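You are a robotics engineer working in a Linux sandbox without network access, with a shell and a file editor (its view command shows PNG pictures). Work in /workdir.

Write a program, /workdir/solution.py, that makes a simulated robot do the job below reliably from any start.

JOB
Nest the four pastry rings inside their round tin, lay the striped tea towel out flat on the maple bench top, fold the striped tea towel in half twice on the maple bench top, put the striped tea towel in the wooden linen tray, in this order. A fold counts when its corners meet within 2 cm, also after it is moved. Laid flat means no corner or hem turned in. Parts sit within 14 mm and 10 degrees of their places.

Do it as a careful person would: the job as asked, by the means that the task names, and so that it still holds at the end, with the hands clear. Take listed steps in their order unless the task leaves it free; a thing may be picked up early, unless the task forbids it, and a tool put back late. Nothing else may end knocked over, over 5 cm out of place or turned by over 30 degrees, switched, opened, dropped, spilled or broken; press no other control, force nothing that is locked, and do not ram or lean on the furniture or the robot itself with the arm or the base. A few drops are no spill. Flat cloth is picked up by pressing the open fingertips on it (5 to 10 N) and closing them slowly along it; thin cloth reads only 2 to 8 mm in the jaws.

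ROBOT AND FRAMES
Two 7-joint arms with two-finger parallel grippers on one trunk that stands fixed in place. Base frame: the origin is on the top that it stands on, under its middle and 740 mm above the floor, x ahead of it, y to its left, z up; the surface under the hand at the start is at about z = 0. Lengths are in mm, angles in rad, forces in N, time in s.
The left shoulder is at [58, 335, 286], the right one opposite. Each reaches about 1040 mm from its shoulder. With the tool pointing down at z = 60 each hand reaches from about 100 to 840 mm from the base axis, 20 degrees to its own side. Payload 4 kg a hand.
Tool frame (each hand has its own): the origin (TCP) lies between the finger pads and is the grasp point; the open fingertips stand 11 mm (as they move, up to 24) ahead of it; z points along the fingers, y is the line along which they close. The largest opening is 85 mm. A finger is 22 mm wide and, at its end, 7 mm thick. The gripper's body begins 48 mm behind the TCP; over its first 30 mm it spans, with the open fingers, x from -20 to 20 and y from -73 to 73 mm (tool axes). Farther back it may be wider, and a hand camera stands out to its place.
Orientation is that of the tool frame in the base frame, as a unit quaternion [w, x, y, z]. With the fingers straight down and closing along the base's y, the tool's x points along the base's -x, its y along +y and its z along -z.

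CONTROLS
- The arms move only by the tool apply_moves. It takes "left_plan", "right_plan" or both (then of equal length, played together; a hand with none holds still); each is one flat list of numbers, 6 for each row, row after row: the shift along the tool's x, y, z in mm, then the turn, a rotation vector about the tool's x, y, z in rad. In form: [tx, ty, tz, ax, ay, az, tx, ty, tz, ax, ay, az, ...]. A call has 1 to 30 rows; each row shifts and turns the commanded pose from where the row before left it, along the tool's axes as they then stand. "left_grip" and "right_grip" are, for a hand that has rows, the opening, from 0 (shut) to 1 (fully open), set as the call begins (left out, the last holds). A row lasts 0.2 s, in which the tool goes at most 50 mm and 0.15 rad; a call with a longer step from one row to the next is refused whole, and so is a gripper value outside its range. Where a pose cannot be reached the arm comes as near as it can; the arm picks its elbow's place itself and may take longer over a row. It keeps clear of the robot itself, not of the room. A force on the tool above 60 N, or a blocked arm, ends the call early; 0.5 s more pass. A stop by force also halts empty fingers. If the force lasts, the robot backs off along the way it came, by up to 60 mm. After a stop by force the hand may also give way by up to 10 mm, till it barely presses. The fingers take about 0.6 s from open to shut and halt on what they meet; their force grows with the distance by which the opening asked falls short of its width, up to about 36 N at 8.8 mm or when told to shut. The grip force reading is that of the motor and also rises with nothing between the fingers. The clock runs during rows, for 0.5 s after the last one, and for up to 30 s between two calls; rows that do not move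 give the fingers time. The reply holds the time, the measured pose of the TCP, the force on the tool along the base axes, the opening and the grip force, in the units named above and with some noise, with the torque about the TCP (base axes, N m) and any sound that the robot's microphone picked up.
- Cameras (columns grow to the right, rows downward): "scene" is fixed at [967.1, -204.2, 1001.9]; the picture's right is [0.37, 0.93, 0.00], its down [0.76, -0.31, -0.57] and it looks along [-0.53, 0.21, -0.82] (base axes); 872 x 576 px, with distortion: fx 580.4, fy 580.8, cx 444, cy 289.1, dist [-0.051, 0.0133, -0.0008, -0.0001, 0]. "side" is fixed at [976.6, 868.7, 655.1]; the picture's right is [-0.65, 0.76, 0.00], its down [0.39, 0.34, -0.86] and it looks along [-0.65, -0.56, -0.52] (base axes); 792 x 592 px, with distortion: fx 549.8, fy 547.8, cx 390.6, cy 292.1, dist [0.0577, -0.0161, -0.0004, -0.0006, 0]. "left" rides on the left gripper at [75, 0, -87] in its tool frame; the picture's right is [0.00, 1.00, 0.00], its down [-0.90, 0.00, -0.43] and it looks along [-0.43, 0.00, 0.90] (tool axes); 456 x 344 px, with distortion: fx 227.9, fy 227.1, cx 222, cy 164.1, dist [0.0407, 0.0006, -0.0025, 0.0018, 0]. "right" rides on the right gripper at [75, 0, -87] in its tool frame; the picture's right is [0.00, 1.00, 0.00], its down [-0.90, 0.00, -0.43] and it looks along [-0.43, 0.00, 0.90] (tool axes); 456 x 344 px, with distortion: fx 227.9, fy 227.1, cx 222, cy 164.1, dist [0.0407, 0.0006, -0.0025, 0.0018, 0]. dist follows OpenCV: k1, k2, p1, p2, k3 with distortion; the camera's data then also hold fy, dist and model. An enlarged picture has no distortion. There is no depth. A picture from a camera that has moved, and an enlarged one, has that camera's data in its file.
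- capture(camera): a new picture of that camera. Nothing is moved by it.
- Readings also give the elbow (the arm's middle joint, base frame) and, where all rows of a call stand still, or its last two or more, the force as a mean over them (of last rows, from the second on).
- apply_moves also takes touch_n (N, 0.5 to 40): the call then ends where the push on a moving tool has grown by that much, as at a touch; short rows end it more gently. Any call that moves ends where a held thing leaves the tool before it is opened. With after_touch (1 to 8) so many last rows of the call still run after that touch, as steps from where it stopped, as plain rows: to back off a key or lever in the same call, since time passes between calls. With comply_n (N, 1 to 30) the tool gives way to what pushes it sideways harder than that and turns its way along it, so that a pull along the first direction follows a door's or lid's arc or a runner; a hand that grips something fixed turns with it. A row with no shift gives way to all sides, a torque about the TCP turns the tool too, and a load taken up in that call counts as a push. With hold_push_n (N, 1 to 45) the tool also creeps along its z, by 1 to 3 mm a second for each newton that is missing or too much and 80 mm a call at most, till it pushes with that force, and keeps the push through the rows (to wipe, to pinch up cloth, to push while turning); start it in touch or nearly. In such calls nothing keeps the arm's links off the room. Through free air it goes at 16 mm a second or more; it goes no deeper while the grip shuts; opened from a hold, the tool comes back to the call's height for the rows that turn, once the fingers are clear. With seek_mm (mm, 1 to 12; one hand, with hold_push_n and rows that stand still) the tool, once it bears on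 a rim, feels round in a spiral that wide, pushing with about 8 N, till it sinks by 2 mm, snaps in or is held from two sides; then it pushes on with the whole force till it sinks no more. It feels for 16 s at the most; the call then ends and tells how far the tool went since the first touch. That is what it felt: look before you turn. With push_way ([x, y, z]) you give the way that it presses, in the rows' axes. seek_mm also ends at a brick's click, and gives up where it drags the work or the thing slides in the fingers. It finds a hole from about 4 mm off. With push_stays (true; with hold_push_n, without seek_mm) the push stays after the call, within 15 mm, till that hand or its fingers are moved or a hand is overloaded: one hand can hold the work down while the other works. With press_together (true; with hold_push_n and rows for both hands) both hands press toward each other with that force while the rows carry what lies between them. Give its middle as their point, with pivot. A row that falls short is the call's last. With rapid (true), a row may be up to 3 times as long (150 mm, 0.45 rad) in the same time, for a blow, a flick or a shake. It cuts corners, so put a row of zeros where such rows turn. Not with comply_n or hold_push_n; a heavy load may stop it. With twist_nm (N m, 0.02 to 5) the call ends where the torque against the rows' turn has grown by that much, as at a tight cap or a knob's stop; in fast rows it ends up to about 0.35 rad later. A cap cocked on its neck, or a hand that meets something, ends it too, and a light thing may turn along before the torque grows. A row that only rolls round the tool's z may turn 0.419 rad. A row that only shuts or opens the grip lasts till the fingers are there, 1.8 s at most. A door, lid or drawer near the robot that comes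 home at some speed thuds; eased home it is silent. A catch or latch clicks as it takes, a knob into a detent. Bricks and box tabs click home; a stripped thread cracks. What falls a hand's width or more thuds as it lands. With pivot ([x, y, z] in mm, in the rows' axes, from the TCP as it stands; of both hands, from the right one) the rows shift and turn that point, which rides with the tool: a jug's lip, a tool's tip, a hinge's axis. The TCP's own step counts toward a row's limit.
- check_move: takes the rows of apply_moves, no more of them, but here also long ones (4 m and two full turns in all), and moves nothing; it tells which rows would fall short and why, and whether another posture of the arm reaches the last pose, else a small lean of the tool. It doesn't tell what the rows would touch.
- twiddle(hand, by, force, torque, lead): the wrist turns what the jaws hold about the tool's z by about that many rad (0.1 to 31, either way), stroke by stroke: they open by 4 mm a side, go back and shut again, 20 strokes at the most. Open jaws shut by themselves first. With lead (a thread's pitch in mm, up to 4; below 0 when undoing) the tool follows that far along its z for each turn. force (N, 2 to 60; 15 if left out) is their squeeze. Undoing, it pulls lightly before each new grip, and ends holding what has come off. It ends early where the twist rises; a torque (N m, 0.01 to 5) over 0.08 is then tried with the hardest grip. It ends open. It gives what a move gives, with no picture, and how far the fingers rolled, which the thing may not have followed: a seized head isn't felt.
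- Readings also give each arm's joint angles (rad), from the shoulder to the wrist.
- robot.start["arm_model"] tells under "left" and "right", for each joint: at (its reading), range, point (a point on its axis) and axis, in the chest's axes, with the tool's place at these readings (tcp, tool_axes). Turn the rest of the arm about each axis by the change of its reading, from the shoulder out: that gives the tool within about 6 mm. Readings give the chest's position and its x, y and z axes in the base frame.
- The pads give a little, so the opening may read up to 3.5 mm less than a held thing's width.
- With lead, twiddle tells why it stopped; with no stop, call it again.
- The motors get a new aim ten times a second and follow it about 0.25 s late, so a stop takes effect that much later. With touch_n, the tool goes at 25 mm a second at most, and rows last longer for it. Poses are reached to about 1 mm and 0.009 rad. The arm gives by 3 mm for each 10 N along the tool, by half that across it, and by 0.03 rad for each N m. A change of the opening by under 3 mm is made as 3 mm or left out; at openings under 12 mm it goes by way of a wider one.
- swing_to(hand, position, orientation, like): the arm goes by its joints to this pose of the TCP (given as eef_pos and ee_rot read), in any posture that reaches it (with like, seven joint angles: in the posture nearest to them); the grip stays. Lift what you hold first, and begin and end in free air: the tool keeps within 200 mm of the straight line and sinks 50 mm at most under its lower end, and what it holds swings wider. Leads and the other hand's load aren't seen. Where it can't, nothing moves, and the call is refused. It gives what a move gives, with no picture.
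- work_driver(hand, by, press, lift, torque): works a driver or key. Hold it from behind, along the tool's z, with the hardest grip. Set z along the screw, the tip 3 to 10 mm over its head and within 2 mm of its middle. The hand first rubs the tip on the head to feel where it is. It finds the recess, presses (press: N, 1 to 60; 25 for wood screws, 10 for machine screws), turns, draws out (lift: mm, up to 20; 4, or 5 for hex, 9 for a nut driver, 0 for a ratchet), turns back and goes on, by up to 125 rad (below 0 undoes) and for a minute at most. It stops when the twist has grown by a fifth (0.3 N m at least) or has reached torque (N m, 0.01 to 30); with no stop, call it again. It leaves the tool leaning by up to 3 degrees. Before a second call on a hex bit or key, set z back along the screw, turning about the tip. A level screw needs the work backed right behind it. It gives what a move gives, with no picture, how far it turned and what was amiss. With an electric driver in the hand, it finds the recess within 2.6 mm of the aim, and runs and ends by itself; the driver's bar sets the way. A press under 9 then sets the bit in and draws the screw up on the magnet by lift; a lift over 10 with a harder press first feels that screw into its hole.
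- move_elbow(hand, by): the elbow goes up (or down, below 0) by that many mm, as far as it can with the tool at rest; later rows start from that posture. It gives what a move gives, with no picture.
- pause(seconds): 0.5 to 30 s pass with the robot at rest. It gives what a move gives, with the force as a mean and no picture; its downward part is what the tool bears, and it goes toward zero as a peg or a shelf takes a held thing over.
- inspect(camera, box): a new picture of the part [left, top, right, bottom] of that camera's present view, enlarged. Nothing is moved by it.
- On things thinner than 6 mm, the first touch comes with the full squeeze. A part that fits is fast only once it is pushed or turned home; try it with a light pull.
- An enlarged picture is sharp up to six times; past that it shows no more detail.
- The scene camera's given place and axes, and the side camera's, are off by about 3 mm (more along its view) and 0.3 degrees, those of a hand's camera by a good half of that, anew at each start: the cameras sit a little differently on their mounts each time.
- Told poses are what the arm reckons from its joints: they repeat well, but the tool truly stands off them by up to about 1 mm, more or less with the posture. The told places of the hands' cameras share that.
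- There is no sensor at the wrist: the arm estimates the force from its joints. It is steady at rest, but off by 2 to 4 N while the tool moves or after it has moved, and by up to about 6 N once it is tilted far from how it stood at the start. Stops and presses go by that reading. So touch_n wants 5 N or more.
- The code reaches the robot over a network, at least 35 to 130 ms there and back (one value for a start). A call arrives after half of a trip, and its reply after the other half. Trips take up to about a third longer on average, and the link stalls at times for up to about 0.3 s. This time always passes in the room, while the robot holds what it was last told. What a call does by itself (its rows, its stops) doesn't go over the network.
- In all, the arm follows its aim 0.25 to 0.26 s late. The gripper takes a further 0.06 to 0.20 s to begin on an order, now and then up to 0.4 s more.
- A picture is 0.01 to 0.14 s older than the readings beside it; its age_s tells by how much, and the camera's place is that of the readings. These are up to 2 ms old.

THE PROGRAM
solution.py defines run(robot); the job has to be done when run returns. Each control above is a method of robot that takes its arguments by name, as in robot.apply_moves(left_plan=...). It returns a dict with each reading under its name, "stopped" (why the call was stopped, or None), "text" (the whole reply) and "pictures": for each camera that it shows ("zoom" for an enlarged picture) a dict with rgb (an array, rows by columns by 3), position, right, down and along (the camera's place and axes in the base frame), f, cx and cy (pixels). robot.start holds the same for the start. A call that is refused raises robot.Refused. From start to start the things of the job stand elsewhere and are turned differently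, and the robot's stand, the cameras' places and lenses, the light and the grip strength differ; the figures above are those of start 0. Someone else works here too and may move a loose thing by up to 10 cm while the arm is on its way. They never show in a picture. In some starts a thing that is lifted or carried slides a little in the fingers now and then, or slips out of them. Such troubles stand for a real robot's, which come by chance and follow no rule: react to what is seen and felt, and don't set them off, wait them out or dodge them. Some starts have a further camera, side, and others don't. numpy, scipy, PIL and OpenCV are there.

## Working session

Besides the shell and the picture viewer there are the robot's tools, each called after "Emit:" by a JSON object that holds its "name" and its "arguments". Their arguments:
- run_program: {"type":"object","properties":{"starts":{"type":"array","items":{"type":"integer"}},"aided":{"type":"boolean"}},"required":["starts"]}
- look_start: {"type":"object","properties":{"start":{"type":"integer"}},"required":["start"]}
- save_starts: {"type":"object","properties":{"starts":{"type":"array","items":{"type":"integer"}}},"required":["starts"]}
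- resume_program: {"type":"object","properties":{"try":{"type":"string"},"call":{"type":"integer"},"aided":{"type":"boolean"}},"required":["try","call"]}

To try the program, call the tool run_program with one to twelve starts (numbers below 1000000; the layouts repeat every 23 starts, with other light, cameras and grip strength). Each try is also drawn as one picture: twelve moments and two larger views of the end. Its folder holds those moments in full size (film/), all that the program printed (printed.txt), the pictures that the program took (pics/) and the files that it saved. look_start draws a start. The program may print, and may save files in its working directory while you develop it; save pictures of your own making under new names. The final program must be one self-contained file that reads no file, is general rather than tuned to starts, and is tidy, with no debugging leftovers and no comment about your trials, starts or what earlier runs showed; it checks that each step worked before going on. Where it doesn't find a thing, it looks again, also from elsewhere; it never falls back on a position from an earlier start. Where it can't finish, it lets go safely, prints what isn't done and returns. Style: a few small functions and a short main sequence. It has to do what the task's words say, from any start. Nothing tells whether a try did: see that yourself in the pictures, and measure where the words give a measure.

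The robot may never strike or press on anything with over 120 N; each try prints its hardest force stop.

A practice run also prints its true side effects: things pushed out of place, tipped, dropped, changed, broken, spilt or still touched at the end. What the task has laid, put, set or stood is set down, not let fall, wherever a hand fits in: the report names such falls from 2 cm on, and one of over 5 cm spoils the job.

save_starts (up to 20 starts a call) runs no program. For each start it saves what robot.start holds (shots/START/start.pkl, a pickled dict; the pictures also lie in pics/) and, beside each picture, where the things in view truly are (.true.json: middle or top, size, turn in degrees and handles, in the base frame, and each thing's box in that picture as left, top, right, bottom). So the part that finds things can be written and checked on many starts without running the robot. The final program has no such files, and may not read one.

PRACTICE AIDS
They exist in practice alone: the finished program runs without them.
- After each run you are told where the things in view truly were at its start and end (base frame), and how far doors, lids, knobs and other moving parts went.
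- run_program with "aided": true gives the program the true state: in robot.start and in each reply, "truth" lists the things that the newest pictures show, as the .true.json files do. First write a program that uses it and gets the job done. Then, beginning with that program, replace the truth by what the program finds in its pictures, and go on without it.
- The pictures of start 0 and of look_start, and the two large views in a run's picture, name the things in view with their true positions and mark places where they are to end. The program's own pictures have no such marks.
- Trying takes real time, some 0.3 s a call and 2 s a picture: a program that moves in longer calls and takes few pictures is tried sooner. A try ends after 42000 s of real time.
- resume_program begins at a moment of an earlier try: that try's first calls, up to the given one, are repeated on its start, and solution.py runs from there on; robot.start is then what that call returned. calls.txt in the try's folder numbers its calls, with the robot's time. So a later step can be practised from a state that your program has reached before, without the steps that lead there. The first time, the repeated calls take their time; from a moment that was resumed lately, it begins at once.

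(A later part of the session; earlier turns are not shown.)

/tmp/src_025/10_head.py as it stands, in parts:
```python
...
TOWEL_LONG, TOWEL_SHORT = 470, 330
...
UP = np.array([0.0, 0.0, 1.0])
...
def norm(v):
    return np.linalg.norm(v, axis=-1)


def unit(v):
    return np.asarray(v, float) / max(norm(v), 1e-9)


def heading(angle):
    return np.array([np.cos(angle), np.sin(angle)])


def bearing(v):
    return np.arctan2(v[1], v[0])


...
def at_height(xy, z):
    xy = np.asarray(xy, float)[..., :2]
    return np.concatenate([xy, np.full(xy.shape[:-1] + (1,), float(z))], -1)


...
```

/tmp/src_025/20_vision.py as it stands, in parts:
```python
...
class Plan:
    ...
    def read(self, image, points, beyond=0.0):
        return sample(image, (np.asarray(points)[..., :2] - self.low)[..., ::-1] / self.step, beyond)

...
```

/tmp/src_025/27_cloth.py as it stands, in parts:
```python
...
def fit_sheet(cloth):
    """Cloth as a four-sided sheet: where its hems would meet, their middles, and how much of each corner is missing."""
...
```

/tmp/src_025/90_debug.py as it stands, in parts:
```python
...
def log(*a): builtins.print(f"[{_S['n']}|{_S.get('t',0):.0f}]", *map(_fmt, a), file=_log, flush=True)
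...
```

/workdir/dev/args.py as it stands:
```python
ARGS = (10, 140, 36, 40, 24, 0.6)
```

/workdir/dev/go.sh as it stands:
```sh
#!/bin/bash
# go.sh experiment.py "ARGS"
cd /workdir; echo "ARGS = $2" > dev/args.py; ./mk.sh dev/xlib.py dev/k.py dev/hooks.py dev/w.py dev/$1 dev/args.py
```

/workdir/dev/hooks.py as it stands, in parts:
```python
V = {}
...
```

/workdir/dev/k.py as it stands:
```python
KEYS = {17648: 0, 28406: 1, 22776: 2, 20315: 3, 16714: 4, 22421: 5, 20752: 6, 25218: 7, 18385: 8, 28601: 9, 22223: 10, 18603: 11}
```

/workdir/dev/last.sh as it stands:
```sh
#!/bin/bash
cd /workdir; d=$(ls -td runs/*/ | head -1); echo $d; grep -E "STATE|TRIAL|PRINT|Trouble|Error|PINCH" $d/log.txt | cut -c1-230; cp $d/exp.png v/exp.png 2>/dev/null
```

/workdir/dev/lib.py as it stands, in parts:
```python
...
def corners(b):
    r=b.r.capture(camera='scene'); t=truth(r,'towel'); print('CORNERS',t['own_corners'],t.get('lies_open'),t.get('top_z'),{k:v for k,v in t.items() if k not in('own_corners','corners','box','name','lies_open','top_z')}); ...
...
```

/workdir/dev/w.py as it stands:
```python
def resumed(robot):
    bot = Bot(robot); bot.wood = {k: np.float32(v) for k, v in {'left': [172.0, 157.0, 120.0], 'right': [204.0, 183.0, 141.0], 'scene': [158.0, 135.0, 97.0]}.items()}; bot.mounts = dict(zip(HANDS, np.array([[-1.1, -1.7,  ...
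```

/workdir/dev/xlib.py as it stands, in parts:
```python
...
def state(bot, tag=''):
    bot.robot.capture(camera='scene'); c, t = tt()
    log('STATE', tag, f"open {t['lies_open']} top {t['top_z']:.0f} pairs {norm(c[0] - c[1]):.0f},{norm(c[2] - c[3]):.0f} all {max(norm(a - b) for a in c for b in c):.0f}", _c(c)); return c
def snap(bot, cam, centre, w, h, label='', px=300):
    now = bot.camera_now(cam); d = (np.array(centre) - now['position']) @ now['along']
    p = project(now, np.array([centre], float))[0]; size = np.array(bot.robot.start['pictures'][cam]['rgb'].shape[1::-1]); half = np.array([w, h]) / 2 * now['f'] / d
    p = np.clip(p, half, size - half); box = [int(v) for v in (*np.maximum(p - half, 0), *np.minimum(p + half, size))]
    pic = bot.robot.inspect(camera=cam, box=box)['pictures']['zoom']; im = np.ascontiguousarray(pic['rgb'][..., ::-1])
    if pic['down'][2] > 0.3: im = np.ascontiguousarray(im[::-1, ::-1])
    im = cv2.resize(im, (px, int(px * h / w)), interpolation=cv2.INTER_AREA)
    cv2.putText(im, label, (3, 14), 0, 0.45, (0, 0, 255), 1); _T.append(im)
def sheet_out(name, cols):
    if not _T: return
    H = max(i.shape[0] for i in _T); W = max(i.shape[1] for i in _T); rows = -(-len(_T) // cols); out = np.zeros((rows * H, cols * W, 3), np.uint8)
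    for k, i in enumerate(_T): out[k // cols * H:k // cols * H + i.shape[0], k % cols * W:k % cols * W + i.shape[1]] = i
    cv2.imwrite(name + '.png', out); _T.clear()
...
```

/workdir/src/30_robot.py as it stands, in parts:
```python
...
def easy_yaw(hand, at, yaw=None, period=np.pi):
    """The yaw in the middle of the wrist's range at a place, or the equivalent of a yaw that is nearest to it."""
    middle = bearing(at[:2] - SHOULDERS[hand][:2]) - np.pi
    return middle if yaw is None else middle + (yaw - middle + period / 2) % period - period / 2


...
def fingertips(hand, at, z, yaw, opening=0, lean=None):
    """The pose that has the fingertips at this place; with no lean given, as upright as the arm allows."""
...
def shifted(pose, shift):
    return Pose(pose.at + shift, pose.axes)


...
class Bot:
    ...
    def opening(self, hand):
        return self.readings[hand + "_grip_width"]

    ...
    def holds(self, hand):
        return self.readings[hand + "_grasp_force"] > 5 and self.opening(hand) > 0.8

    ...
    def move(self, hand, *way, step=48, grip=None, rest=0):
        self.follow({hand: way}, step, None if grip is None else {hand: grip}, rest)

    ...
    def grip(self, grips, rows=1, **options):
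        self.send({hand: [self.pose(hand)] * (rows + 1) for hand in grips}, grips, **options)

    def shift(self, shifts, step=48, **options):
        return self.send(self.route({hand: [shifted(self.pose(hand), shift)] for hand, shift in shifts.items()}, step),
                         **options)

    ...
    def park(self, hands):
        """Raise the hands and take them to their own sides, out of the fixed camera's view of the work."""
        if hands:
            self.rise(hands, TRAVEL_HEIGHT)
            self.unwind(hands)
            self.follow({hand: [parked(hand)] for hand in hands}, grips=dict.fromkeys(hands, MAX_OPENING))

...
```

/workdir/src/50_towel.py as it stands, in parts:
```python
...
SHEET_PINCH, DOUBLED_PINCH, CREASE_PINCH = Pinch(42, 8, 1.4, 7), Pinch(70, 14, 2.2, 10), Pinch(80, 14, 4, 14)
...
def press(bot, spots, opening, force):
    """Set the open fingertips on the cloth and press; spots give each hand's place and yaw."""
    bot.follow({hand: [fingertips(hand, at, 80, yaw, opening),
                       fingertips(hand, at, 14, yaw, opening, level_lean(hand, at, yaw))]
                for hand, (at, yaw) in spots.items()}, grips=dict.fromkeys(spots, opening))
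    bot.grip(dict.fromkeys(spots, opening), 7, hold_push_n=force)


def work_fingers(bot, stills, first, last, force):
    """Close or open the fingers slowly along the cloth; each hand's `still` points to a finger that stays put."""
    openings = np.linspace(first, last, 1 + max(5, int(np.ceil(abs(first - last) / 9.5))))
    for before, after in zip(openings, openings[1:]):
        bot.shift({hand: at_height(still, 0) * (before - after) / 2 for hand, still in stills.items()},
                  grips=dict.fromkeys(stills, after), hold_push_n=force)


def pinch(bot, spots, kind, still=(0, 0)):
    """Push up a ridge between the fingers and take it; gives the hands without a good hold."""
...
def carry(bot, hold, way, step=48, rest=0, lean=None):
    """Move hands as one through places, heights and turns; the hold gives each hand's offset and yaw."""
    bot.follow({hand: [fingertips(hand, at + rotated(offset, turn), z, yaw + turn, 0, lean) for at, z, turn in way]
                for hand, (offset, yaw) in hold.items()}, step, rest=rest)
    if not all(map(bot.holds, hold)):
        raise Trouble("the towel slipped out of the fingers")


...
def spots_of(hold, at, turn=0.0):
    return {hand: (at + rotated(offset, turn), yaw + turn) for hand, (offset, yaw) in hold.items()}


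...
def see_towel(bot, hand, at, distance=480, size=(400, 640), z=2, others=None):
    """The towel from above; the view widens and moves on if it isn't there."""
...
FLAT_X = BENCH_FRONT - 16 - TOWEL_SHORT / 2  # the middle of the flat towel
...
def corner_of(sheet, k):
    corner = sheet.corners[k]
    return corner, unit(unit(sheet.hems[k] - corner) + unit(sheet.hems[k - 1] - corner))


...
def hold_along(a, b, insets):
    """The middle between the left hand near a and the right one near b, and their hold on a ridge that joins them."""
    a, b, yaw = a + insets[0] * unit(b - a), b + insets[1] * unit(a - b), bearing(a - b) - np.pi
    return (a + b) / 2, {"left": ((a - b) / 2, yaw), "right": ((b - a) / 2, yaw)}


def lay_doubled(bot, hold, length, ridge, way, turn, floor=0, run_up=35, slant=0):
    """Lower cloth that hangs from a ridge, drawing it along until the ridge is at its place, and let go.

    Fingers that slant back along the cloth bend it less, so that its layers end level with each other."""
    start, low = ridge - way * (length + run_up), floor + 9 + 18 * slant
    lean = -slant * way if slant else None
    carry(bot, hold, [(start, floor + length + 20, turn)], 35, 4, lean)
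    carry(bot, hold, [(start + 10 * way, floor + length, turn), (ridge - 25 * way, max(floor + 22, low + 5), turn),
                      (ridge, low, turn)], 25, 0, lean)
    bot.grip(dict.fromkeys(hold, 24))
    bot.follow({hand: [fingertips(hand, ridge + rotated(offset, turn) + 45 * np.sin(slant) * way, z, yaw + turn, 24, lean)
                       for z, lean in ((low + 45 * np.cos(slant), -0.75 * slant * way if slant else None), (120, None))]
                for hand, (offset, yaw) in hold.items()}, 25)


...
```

View /workdir/v/a.png

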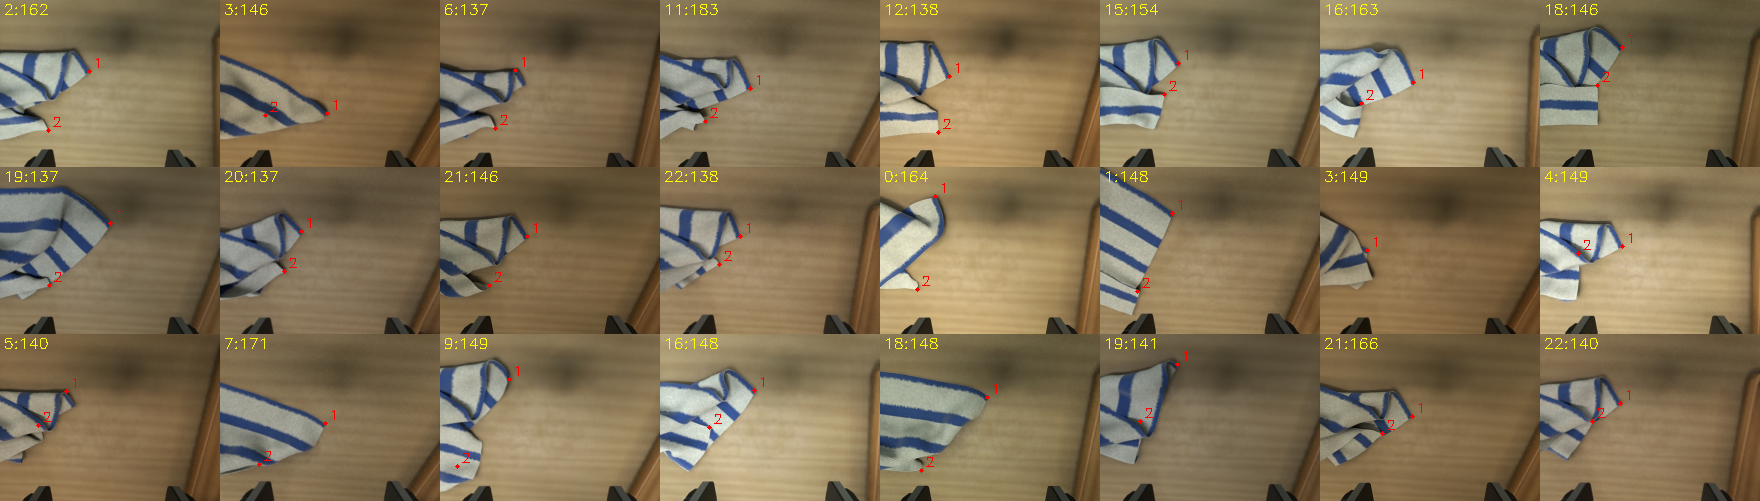

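```bash
cd /workdir; cat > dev/r8.py <<'E'

def trial_t(bot, sheet, inset, H, reach, back, w, y=105, slant=1.05):
    a, b = sheet.hems[[0, 2]]; n = unit(b - a); L = norm(b - a); state(bot, 'pre')
    def look(tag, p): state(bot, tag); snap(bot, 'scene', p, 300, 260, tag, 310)
    at, hold = hold_along(a, b, (inset, back)); spots = spots_of(hold, at); yaw = spots['left'][1]
    pinch(bot, {'left': spots['left']}, SHEET_PINCH)
    R = L - inset - back; top = b - n * reach
    bot.move('left', fingertips('left', (top + spots['left'][0]) / 2 - 8 * n, H / 2, yaw), fingertips('left', top, H, yaw), step=20, rest=1); state(bot, 'tent')
    def on_ridge(s): return fingertips('right', top + n * R * np.cos(s), H - R * np.sin(s), yaw, 0, -s * n)
    bot.move('right', fingertips('right', b, 150, yaw, w), on_ridge(0.35), grip=w)
    for s in np.arange(0.5, 0.9, 0.06):
        bot.move('right', on_ridge(s), grip=w, step=25); bot.grip({'right': 0}); log('TRIAL feel', s, bot.opening('right'))
        found = bot.holds('right'); bot.grip({'right': w})
        if found: break
    bot.move('right', on_ridge(s + 0.06)); bot.grip({'right': 0})
    look(f'shut {bot.opening("left")} {bot.opening("right")}', at_height(b - 90 * n, 50))
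    length, middle, direction = TOWEL_SHORT / 2, np.array([290, y + 10]), -0.17
    hold = {h: (unit(o) * (R / 2 - 2), yw) for h, (o, yw) in hold.items()}
    carry(bot, hold, [(at, length + 20, 0)], 20, 4); look('free', at_height(at, 110))
    way, turn = heading(direction), (direction - bearing(a - b)) % np.pi - np.pi / 2
    lay_doubled(bot, hold, length, middle + way * (length / 2 - 10), way, turn, slant=slant)
    state(bot, 'END'); see_towel(bot, "left", middle, 350, (280, 360), 7); snap(bot, 'left', at_height(middle, 5), 330, 285, 'end', 310)
def iron(bot, hand, corner, inward):
    press(bot, {hand: (corner + 40 * inward, easy_yaw(hand, corner, bearing(inward) + np.pi / 2))}, 50, 7)
    work_fingers(bot, {hand: inward}, 50, 64, 7)
    bot.shift({hand: 60 * UP})
def _run(robot):
    bot = resumed(robot); V['aided'] = 1
    try:
        sheet = fit_sheet(see_towel(bot, "left", (FLAT_X, 105), 480, (400, 340), 5))
        c = sheet.corners[3]
        iron(bot, 'right', *corner_of(sheet, 3)); bot.park(['right']); snap(bot, 'scene', at_height(c + [-35, 35], 5), 150, 130, 'after', 310)
        trial_t(bot, sheet, *ARGS)
    finally: sheet_out('exp', 5)
E
dev/go.sh r8.py "(10, 155, 190, 30, 46)"
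```

```text
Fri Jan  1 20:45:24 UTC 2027
```

Emit:
{"name": "resume_program", "arguments": {"try": "029_start16", "call": 223, "aided": true}}

```text
start 16: the program ran to its end; ended at 359 s after 54 calls; force stops 0; side effects: linen tray was pushed out of place; picture: runs/040_start16/film.png
truly, at the start (base frame, mm): shallow round tin middle [441.0, 631.0, 17.0], turned -177.0 degrees; red pastry ring middle [464.0, 482.0, 24.0], turned 76.0 degrees; yellow pastry ring middle [342.0, 415.0, 20.0], turned 106.0 degrees; green pastry ring middle [294.0, 567.0, 24.0], turned -79.0 degrees; blue pastry ring middle [395.0, 489.0, 24.0], turned -79.0 degrees; striped tea towel middle [323.0, 188.0, 23.0], its own corners [[332.0, 223.0, 1.0], [259.0, 82.0, 2.0], [349.0, 130.0, 31.0], [436.0, 328.0, 2.0]], 20% lying open; maple bench top top [182.0, 180.0, 0.0], turned 90.0 degrees; wooden linen tray top [360.0, -210.0, 6.0], turned 102.0 degrees; long drying board middle [391.0, 537.0, 5.0], turned 101.0 degrees; wooden linen tray middle [360.0, -210.0, 15.0], turned 102.0 degrees
truly, at the end (base frame, mm): shallow round tin middle [441.0, 631.0, 17.0], turned -177.0 degrees; red pastry ring middle [440.0, 632.0, 27.0], turned 109.0 degrees; yellow pastry ring middle [440.0, 632.0, 27.0], turned 128.0 degrees; green pastry ring middle [440.0, 633.0, 27.0], turned -86.0 degrees; blue pastry ring middle [441.0, 632.0, 27.0], turned -66.0 degrees; striped tea towel middle [289.0, 108.0, 3.0], its own corners [[183.0, 12.0, 1.0], [200.0, 10.0, 1.0], [193.0, 7.0, 7.0], [183.0, 17.0, 2.0]], 27% lying open; maple bench top top [182.0, 180.0, 0.0], turned 90.0 degrees; wooden linen tray top [362.0, -276.0, 6.0], turned 102.0 degrees;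 wooden linen tray middle [362.0, -276.0, 15.0], turned 102.0 degrees
truly, parts that move: cream bakery box right front ear turns from 90 (shut) to 0 (open) degrees: -0 at the start, -0 to -0 on the way, -0 at the end; cream bakery box right side turns from 90 (shut) to 0 (open) degrees: 0 at the start, 0 to 0 on the way, 0 at the end; cream bakery box right back ear turns from 90 (shut) to 0 (open) degrees: 0 at the start, 0 to 0 on the way, 0 at the end; cream bakery box right lid wing turns from 90 (shut) to 0 (open) degrees: 0 at the start, 0 to 0 on the way, 0 at the end; cream bakery box back wall turns from 90 (shut) to 0 (open) degrees: -0 at the start, -0 to -0 on the way, -0 at the end; cream bakery box lid turns from 90 (shut) to 0 (open) degrees: 0 at the start, 0 to 0 on the way, 0 at the end; cream bakery box wall top turns from 90 (shut) to 0 (open) degrees: -0 at the start, -0 to -0 on the way, -0 at the end; cream bakery box front wall turns from 90 (shut) to 0 (open) degrees: -0 at the start, -0 to -0 on the way, -0 at the end
```

```bash
cd /workdir; dev/last.sh
```

```text
runs/040_start16/
[15|314] STATE pre open 0.52 top 15 pairs 10,7 all 337 [[564,-3,1],[559,-11,5],[227,-10,4],[230,-5,1]]
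[25|327] PINCH l4.0/18 
[27|330] STATE tent open 0.25 top 169 pairs 9,5 all 264 [[529,83,1],[527,75,5],[266,58,5],[268,61,1]]
[30|336] TRIAL feel 0.50 0.00
[33|340] TRIAL feel 0.56 1.60
[37|343] STATE shut 4.0 3.2 open 0.24 top 169 pairs 9,5 all 260 [[526,80,1],[524,72,5],[267,58,5],[269,61,1]]
[40|346] STATE free open 0.07 top 201 pairs 12,15 all 25 [[406,5,21],[409,5,33],[385,-1,33],[394,7,24]]
[43|349] STATE hang open 0.08 top 196 pairs 7,23 all 36 [[158,16,27],[160,21,32],[127,16,45],[140,26,29]]
[45|352] STATE laid open 0.26 top 34 pairs 17,15 all 18 [[184,11,1],[201,9,1],[194,6,7],[184,16,2]]
[48|356] STATE END open 0.27 top 20 pairs 17,15 all 18 [[183,12,1],[200,10,1],[193,7,7],[183,17,2]]
```

View /workdir/v/exp.png

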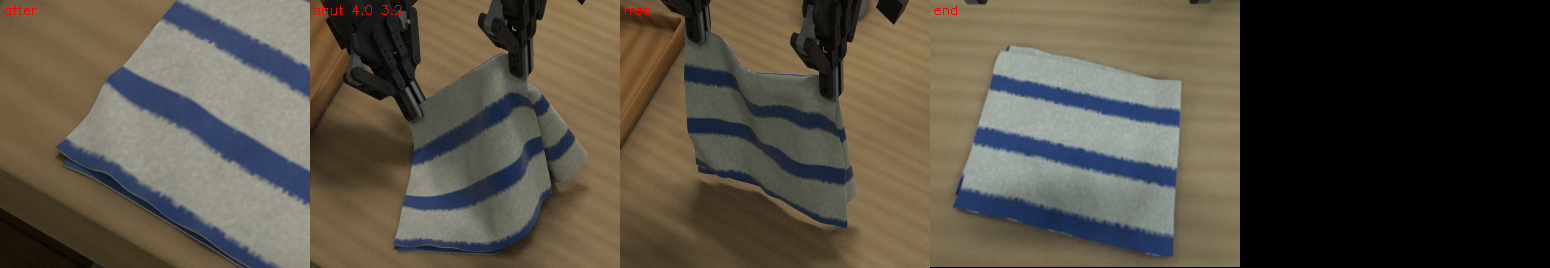

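```bash
cd /workdir; python3 - <<'E'
s=open('dev/r8.py').read()
a=s.index("    bot.move('left', fingertips('left', (top"); b=s.index("    look(f'shut")
s=s[:a]+"""    bot.move('left', fingertips('left', (top + spots['left'][0]) / 2 - 8 * n, H / 2, yaw, 0, -s / 2 * n), fingertips('left', top, H, yaw, 0, -s * n), step=20, rest=1); state(bot, 'tent')
    goal = fingertips('right', top + n * R * np.cos(s), H - R * np.sin(s), yaw, 0, -s * n)
    bot.move('right', fingertips('right', b + 40 * n, 150, yaw, w, -s * n), shifted(goal, -55 * goal.axes[:, 2]), grip=w)
    bot.move('right', goal, step=25); bot.grip({'right': 0})
"""+s[b:]
s=s.replace("back, w, y=105","back, w, s, y=105").replace("(R / 2 - 2)","(R / 2)")
s=s.replace("""        iron(bot, 'right', *corner_of(sheet, 3)); bot.park(['right']); snap(bot, 'scene', at_height(c + [-35, 35], 5), 150, 130, 'after', 310)
""","")
open('dev/r8.py','w').write(s)
E
dev/go.sh r8.py "(10, 160, 185, 30, 50, 0.68)"
```

```text
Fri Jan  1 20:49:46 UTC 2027
```

Emit:
{"name": "resume_program", "arguments": {"try": "029_start16", "call": 223, "aided": true}}

```text
start 16: the program ran to its end; ended at 336 s after 37 calls; force stops 0; side effects: linen tray was pushed out of place; picture: runs/041_start16/film.png
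truly, at the start (base frame, mm): shallow round tin middle [441.0, 631.0, 17.0], turned -177.0 degrees; red pastry ring middle [464.0, 482.0, 24.0], turned 76.0 degrees; yellow pastry ring middle [342.0, 415.0, 20.0], turned 106.0 degrees; green pastry ring middle [294.0, 567.0, 24.0], turned -79.0 degrees; blue pastry ring middle [395.0, 489.0, 24.0], turned -79.0 degrees; striped tea towel middle [323.0, 188.0, 23.0], its own corners [[332.0, 223.0, 1.0], [259.0, 82.0, 2.0], [349.0, 130.0, 31.0], [436.0, 328.0, 2.0]], 20% lying open; maple bench top top [182.0, 180.0, 0.0], turned 90.0 degrees; wooden linen tray top [360.0, -210.0, 6.0], turned 102.0 degrees; long drying board middle [391.0, 537.0, 5.0], turned 101.0 degrees; wooden linen tray middle [360.0, -210.0, 15.0], turned 102.0 degrees
truly, at the end (base frame, mm): shallow round tin middle [441.0, 631.0, 17.0], turned -177.0 degrees; red pastry ring middle [440.0, 632.0, 27.0], turned 109.0 degrees; yellow pastry ring middle [440.0, 632.0, 27.0], turned 128.0 degrees; green pastry ring middle [440.0, 633.0, 27.0], turned -86.0 degrees; blue pastry ring middle [441.0, 632.0, 27.0], turned -66.0 degrees; striped tea towel middle [288.0, 112.0, 4.0], its own corners [[174.0, 24.0, 1.0], [196.0, 18.0, 1.0], [186.0, 18.0, 8.0], [174.0, 29.0, 2.0]], 27% lying open; maple bench top top [182.0, 180.0, 0.0], turned 90.0 degrees; wooden linen tray top [362.0, -276.0, 6.0], turned 102.0 degrees; wooden linen tray middle [362.0, -276.0, 15.0], turned 102.0 degrees
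truly, parts that move: cream bakery box right back ear turns from 90 (shut) to 0 (open) degrees: 0 at the start, 0 to 0 on the way, 0 at the end; cream bakery box right side turns from 90 (shut) to 0 (open) degrees: 0 at the start, 0 to 0 on the way, 0 at the end; cream bakery box right lid wing turns from 90 (shut) to 0 (open) degrees: 0 at the start, 0 to 0 on the way, 0 at the end; cream bakery box back wall turns from 90 (shut) to 0 (open) degrees: -0 at the start, -0 to -0 on the way, -0 at the end; cream bakery box lid turns from 90 (shut) to 0 (open) degrees: 0 at the start, 0 to 0 on the way, 0 at the end; cream bakery box right front ear turns from 90 (shut) to 0 (open) degrees: -0 at the start, -0 to -0 on the way, -0 at the end; cream bakery box inner wall turns from 90 (shut) to 0 (open) degrees: 0 at the start, 0 to 0 on the way, 0 at the end; cream bakery box wall top turns from 90 (shut) to 0 (open) degrees: -0 at the start, -0 to -0 on the way, -0 at the end
```

```bash
cd /workdir; dev/last.sh
```

```text
runs/041_start16/
[4|295] STATE pre open 0.51 top 15 pairs 9,6 all 336 [[561,-2,1],[556,-8,5],[225,-8,5],[227,-4,1]]
[14|309] PINCH l2.4/19 
[16|311] STATE tent open 0.27 top 167 pairs 7,5 all 280 [[539,97,1],[536,92,5],[259,81,5],[262,82,1]]
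[20|319] STATE shut 2.4 2.0 open 0.26 top 167 pairs 7,5 all 269 [[529,90,1],[526,85,5],[260,81,5],[263,83,1]]
[23|322] STATE free open 0.06 top 202 pairs 13,18 all 33 [[403,17,9],[406,18,22],[376,6,24],[385,16,12]]
[26|326] STATE hang open 0.08 top 196 pairs 11,20 all 35 [[148,25,19],[150,28,29],[117,28,35],[129,36,21]]
[28|329] STATE laid open 0.26 top 38 pairs 23,17 all 25 [[174,24,1],[196,18,1],[186,18,8],[174,29,2]]
[31|333] STATE END open 0.27 top 30 pairs 23,17 all 25 [[174,24,1],[196,18,1],[186,18,8],[174,29,2]]
```

View /workdir/v/exp.png

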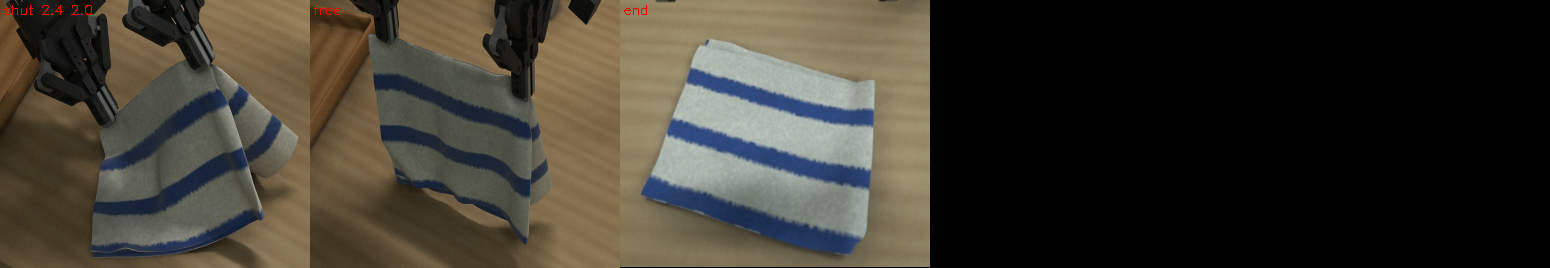

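```bash
cd /workdir; sed -i 's/low + 45 \* np.cos/low + 55 * np.cos/; s/ + 45 \* np.sin(slant)/ + 55 * np.sin(slant)/' src/50_towel.py; dev/go.sh r8.py "(10, 160, 200, 27, 56, 0.70)"
```

```text
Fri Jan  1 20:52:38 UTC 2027
```

Emit:
{"name": "resume_program", "arguments": {"try": "029_start16", "call": 223, "aided": true}}

```text
start 16: the program ran to its end; ended at 336 s after 37 calls; force stops 0; side effects: linen tray was pushed out of place; picture: runs/042_start16/film.png
truly, at the start (base frame, mm): shallow round tin middle [441.0, 631.0, 17.0], turned -177.0 degrees; red pastry ring middle [464.0, 482.0, 24.0], turned 76.0 degrees; yellow pastry ring middle [342.0, 415.0, 20.0], turned 106.0 degrees; green pastry ring middle [294.0, 567.0, 24.0], turned -79.0 degrees; blue pastry ring middle [395.0, 489.0, 24.0], turned -79.0 degrees; striped tea towel middle [323.0, 188.0, 23.0], its own corners [[332.0, 223.0, 1.0], [259.0, 82.0, 2.0], [349.0, 130.0, 31.0], [436.0, 328.0, 2.0]], 20% lying open; maple bench top top [182.0, 180.0, 0.0], turned 90.0 degrees; wooden linen tray top [360.0, -210.0, 6.0], turned 102.0 degrees; long drying board middle [391.0, 537.0, 5.0], turned 101.0 degrees; wooden linen tray middle [360.0, -210.0, 15.0], turned 102.0 degrees
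truly, at the end (base frame, mm): shallow round tin middle [441.0, 631.0, 17.0], turned -177.0 degrees; red pastry ring middle [440.0, 632.0, 27.0], turned 109.0 degrees; yellow pastry ring middle [440.0, 632.0, 27.0], turned 128.0 degrees; green pastry ring middle [440.0, 633.0, 27.0], turned -86.0 degrees; blue pastry ring middle [441.0, 632.0, 27.0], turned -66.0 degrees; striped tea towel middle [292.0, 102.0, 3.0], its own corners [[188.0, 7.0, 1.0], [203.0, 3.0, 1.0], [196.0, 0.0, 8.0], [188.0, 8.0, 3.0]], 27% lying open; maple bench top top [182.0, 180.0, 0.0], turned 90.0 degrees; wooden linen tray top [362.0, -276.0, 6.0], turned 102.0 degrees; wooden linen tray middle [362.0, -276.0, 15.0], turned 102.0 degrees
truly, parts that move: cream bakery box right back ear turns from 90 (shut) to 0 (open) degrees: 0 at the start, 0 to 0 on the way, 0 at the end; cream bakery box right side turns from 90 (shut) to 0 (open) degrees: 0 at the start, 0 to 0 on the way, 0 at the end; cream bakery box right lid wing turns from 90 (shut) to 0 (open) degrees: 0 at the start, 0 to 0 on the way, 0 at the end; cream bakery box back wall turns from 90 (shut) to 0 (open) degrees: -0 at the start, -0 to -0 on the way, -0 at the end; cream bakery box lid turns from 90 (shut) to 0 (open) degrees: 0 at the start, 0 to 0 on the way, 0 at the end; cream bakery box right front ear turns from 90 (shut) to 0 (open) degrees: -0 at the start, -0 to -0 on the way, -0 at the end; cream bakery box wall top turns from 90 (shut) to 0 (open) degrees: -0 at the start, -0 to -0 on the way, -0 at the end; cream bakery box inner wall turns from 90 (shut) to 0 (open) degrees: 0 at the start, 0 to 0 on the way, 0 at the end
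```

```bash
cd /workdir; dev/last.sh
```

```text
runs/042_start16/
[4|295] STATE pre open 0.51 top 15 pairs 9,6 all 336 [[561,-2,1],[556,-8,5],[225,-8,5],[227,-4,1]]
[14|309] PINCH l4.0/17 
[16|311] STATE tent open 0.27 top 176 pairs 8,6 all 277 [[531,104,1],[529,97,5],[254,102,5],[258,103,1]]
[20|319] STATE shut 4.0 4.0 open 0.26 top 175 pairs 8,4 all 263 [[524,99,1],[521,93,5],[261,98,3],[264,100,1]]
[23|322] STATE free open 0.06 top 201 pairs 10,11 all 28 [[398,-3,25],[402,-1,34],[375,-9,34],[383,-3,29]]
[26|326] STATE hang open 0.07 top 195 pairs 10,17 all 36 [[146,14,29],[154,17,34],[121,12,47],[131,20,36]]
[28|329] STATE laid open 0.26 top 36 pairs 15,12 all 16 [[189,7,1],[203,3,1],[196,0,7],[188,8,3]]
[31|333] STATE END open 0.27 top 23 pairs 16,12 all 16 [[188,7,1],[203,3,1],[196,0,8],[188,8,3]]
```

View /workdir/v/exp.png

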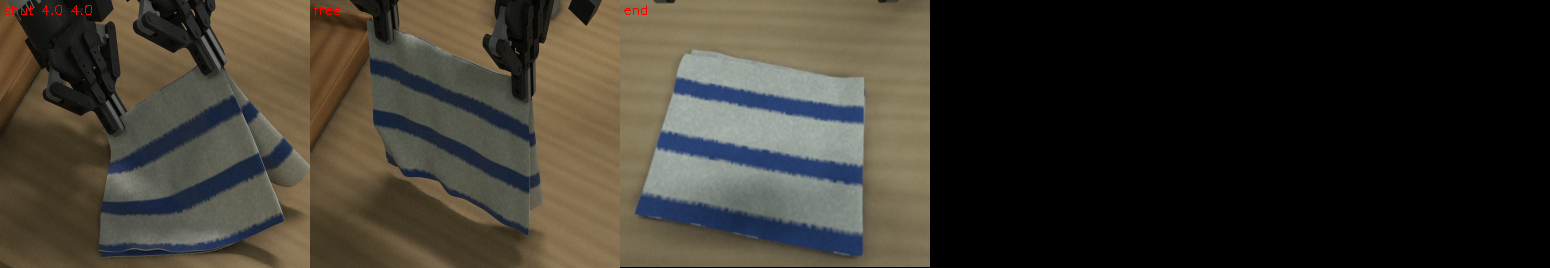

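```bash
cd /workdir; for r in 029_start19 029_start9 028_start18; do echo $r; awk '/STEP move_folded/{f=1} f&&/STAGE again/{exit} {if(f)print; else if(/SEEN/)last=$0} /STEP move_folded/{print last}' runs/$r/log.txt | grep -E "STATE|SEEN|PINCH|STEP|PRINT" | cut -c1-200 | head -12; done
```

```text
029_start19
[258|358] STEP move_folded
[248|341] SEEN open 0.26 top 18 area 0.26 miss [1,2,7,1] len [169,241,170,234] pairs 11,2 all 11 T [[199,11,4],[209,9,1],[201,11,8],[200,11,6]] S [[403,213],[237,243],[199,5],[367,-18]]
[272|383] PINCH l10.3/19 r12.2/15 jam
[275|390] STATE hang open 0.06 top 178 pairs 17,22 all 27 [[316,-83,22],[315,-100,25],[310,-79,41],[320,-84,22]]
[277|392] STATE laid open 0.19 top 53 pairs 11,23 all 23 [[306,-107,14],[308,-115,7],[301,-122,11],[318,-106,10]]
[284|405] SEEN open 0.26 top 29 area 0.26 miss [2,4,3,1] len [222,173,235,164] pairs 10,22 all 22 T [[326,-113,13],[327,-121,7],[322,-128,12],[338,-113,10]] S [[539,-161],[322,-111],[291,-280],[522,-3
[284|405] STEP slide_cloth
[298|433] SEEN open 0.26 top 29 area 0.26 miss [2,6,3,1] len [237,172,237,162] pairs 10,19 all 19 T [[294,-113,13],[296,-121,7],[292,-126,12],[305,-112,10]] S [[525,-139],[290,-111],[275,-283],[512,-3
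029_start9
[255|362] STEP move_folded
[244|341] SEEN open 0.26 top 25 area 0.26 miss [0,2,5,1] len [161,243,167,234] pairs 8,13 all 13 T [[197,17,3],[205,15,1],[198,10,6],[197,23,4]] S [[401,213],[243,246],[198,8],[363,-18]]
[267|381] PINCH l7.0/19 r8.3/33 
[270|388] STATE hang open 0.06 top 180 pairs 6,11 all 13 [[311,-59,37],[314,-64,36],[306,-56,43],[315,-60,39]]
[272|391] STATE laid open 0.18 top 56 pairs 5,6 all 7 [[300,-96,9],[301,-100,7],[298,-96,12],[304,-97,10]]
[279|405] SEEN open 0.25 top 37 area 0.25 miss [3,7,9,2] len [243,160,245,149] pairs 5,8 all 8 T [[300,-91,9],[302,-95,7],[295,-93,11],[303,-92,11]] S [[528,-151],[293,-92],[249,-245],[489,-295]]
[279|405] STEP slide_cloth
[286|418] PRINT Beginning again with the towel: the hands would come too near each other
[286|418] STEP set_cloth_down
[292|430] STEP slide_tray
[300|445] STEP spread_towel
[302|449] SEEN open 0.25 top 29 area 0.07 miss [1,4,0,48] len [169,61,121,161] pairs 5,8 all 9 T [[305,-310,9],[308,-314,7],[301,-311,11],[309,-311,11]] S [[460,-361],[297,-317],[284,-377],[332,-276]]
028_start18
[113|402] STEP move_folded
[102|384] SEEN open 0.26 top 37 area 0.26 miss [8,3,5,0] len [163,242,168,236] pairs 6,9 all 10 T [[205,16,2],[209,11,1],[202,8,7],[200,16,3]] S [[396,219],[235,248],[199,9],[365,-14]]
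[125|421] PINCH l5.9/24 r9.5/26 
[130|429] STATE hang open 0.05 top 187 pairs 5,8 all 14 [[274,-108,39],[273,-112,36],[266,-100,40],[273,-103,38]]
[132|431] STATE laid open 0.18 top 63 pairs 2,5 all 8 [[276,-134,9],[275,-135,7],[269,-132,12],[274,-132,10]]
[136|440] SEEN open 0.25 top 40 area 0.25 miss [3,3,5,3] len [242,161,239,156] pairs 2,6 all 10 T [[270,-140,8],[271,-139,7],[263,-138,13],[268,-138,10]] S [[503,-117],[262,-138],[270,-298],[508,-273]
```

```bash
cd /workdir; ls; wc -l src/*; cat mk.sh; ls dev; ls runs | tail -30
```

```text
__pycache__
dev
mk.sh
pics
runs
shots
solution.py
src
start0
v
  113 src/10_head.py
  100 src/20_vision.py
  209 src/25_finders.py
   78 src/27_cloth.py
  290 src/30_robot.py
  288 src/40_rings.py
  102 src/45_tray.py
  375 src/50_towel.py
   20 src/80_main.py
   63 src/90_debug.py
 1638 total
#!/bin/bash
cd /workdir; if [ "$1" = final ]; then cat src/[1-8]*.py > solution.py; else cat src/[1-9]*.py "$@" > solution.py; fi; python3 -m py_compile solution.py; date
args.py
cam.py
crop.py
cz.py
e1.py
e2.py
e3.py
e4.py
f1.py
f2.py
go.sh
hooks.py
k.py
keys.py
last.sh
lay.py
lib.py
mock.py
mont.py
off.py
p1.py
p2.py
p3.py
p4.py
p5.py
pc.py
ph.py
q1.py
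q2.py
q3.py
q4.py
q5.py
r1.py
r2.py
r3.py
r4.py
r5.py
r6.py
r7.py
r8.py
s1.py
s2.py
s3.py
s4.py
s5.py
s6.py
s7.py
s8.py
s9.py
sum.py
sum2.py
sum3.py
sum4.py
sum5.py
t1.py
tm.py
trailpics.py
v1.py
w.py
wood.py
x_collect.py
xlib.py
025_start3
025_start6
026_start22
027_start22
028_start18
029_start0
029_start1
029_start16
029_start18
029_start19
029_start21
029_start22
029_start3
029_start4
029_start5
029_start7
029_start9
030_start16
031_start16
032_start16
033_start16
034_start16
035_start16
036_start16
037_start16
038_start16
039_start16
040_start16
041_start16
042_start16
```

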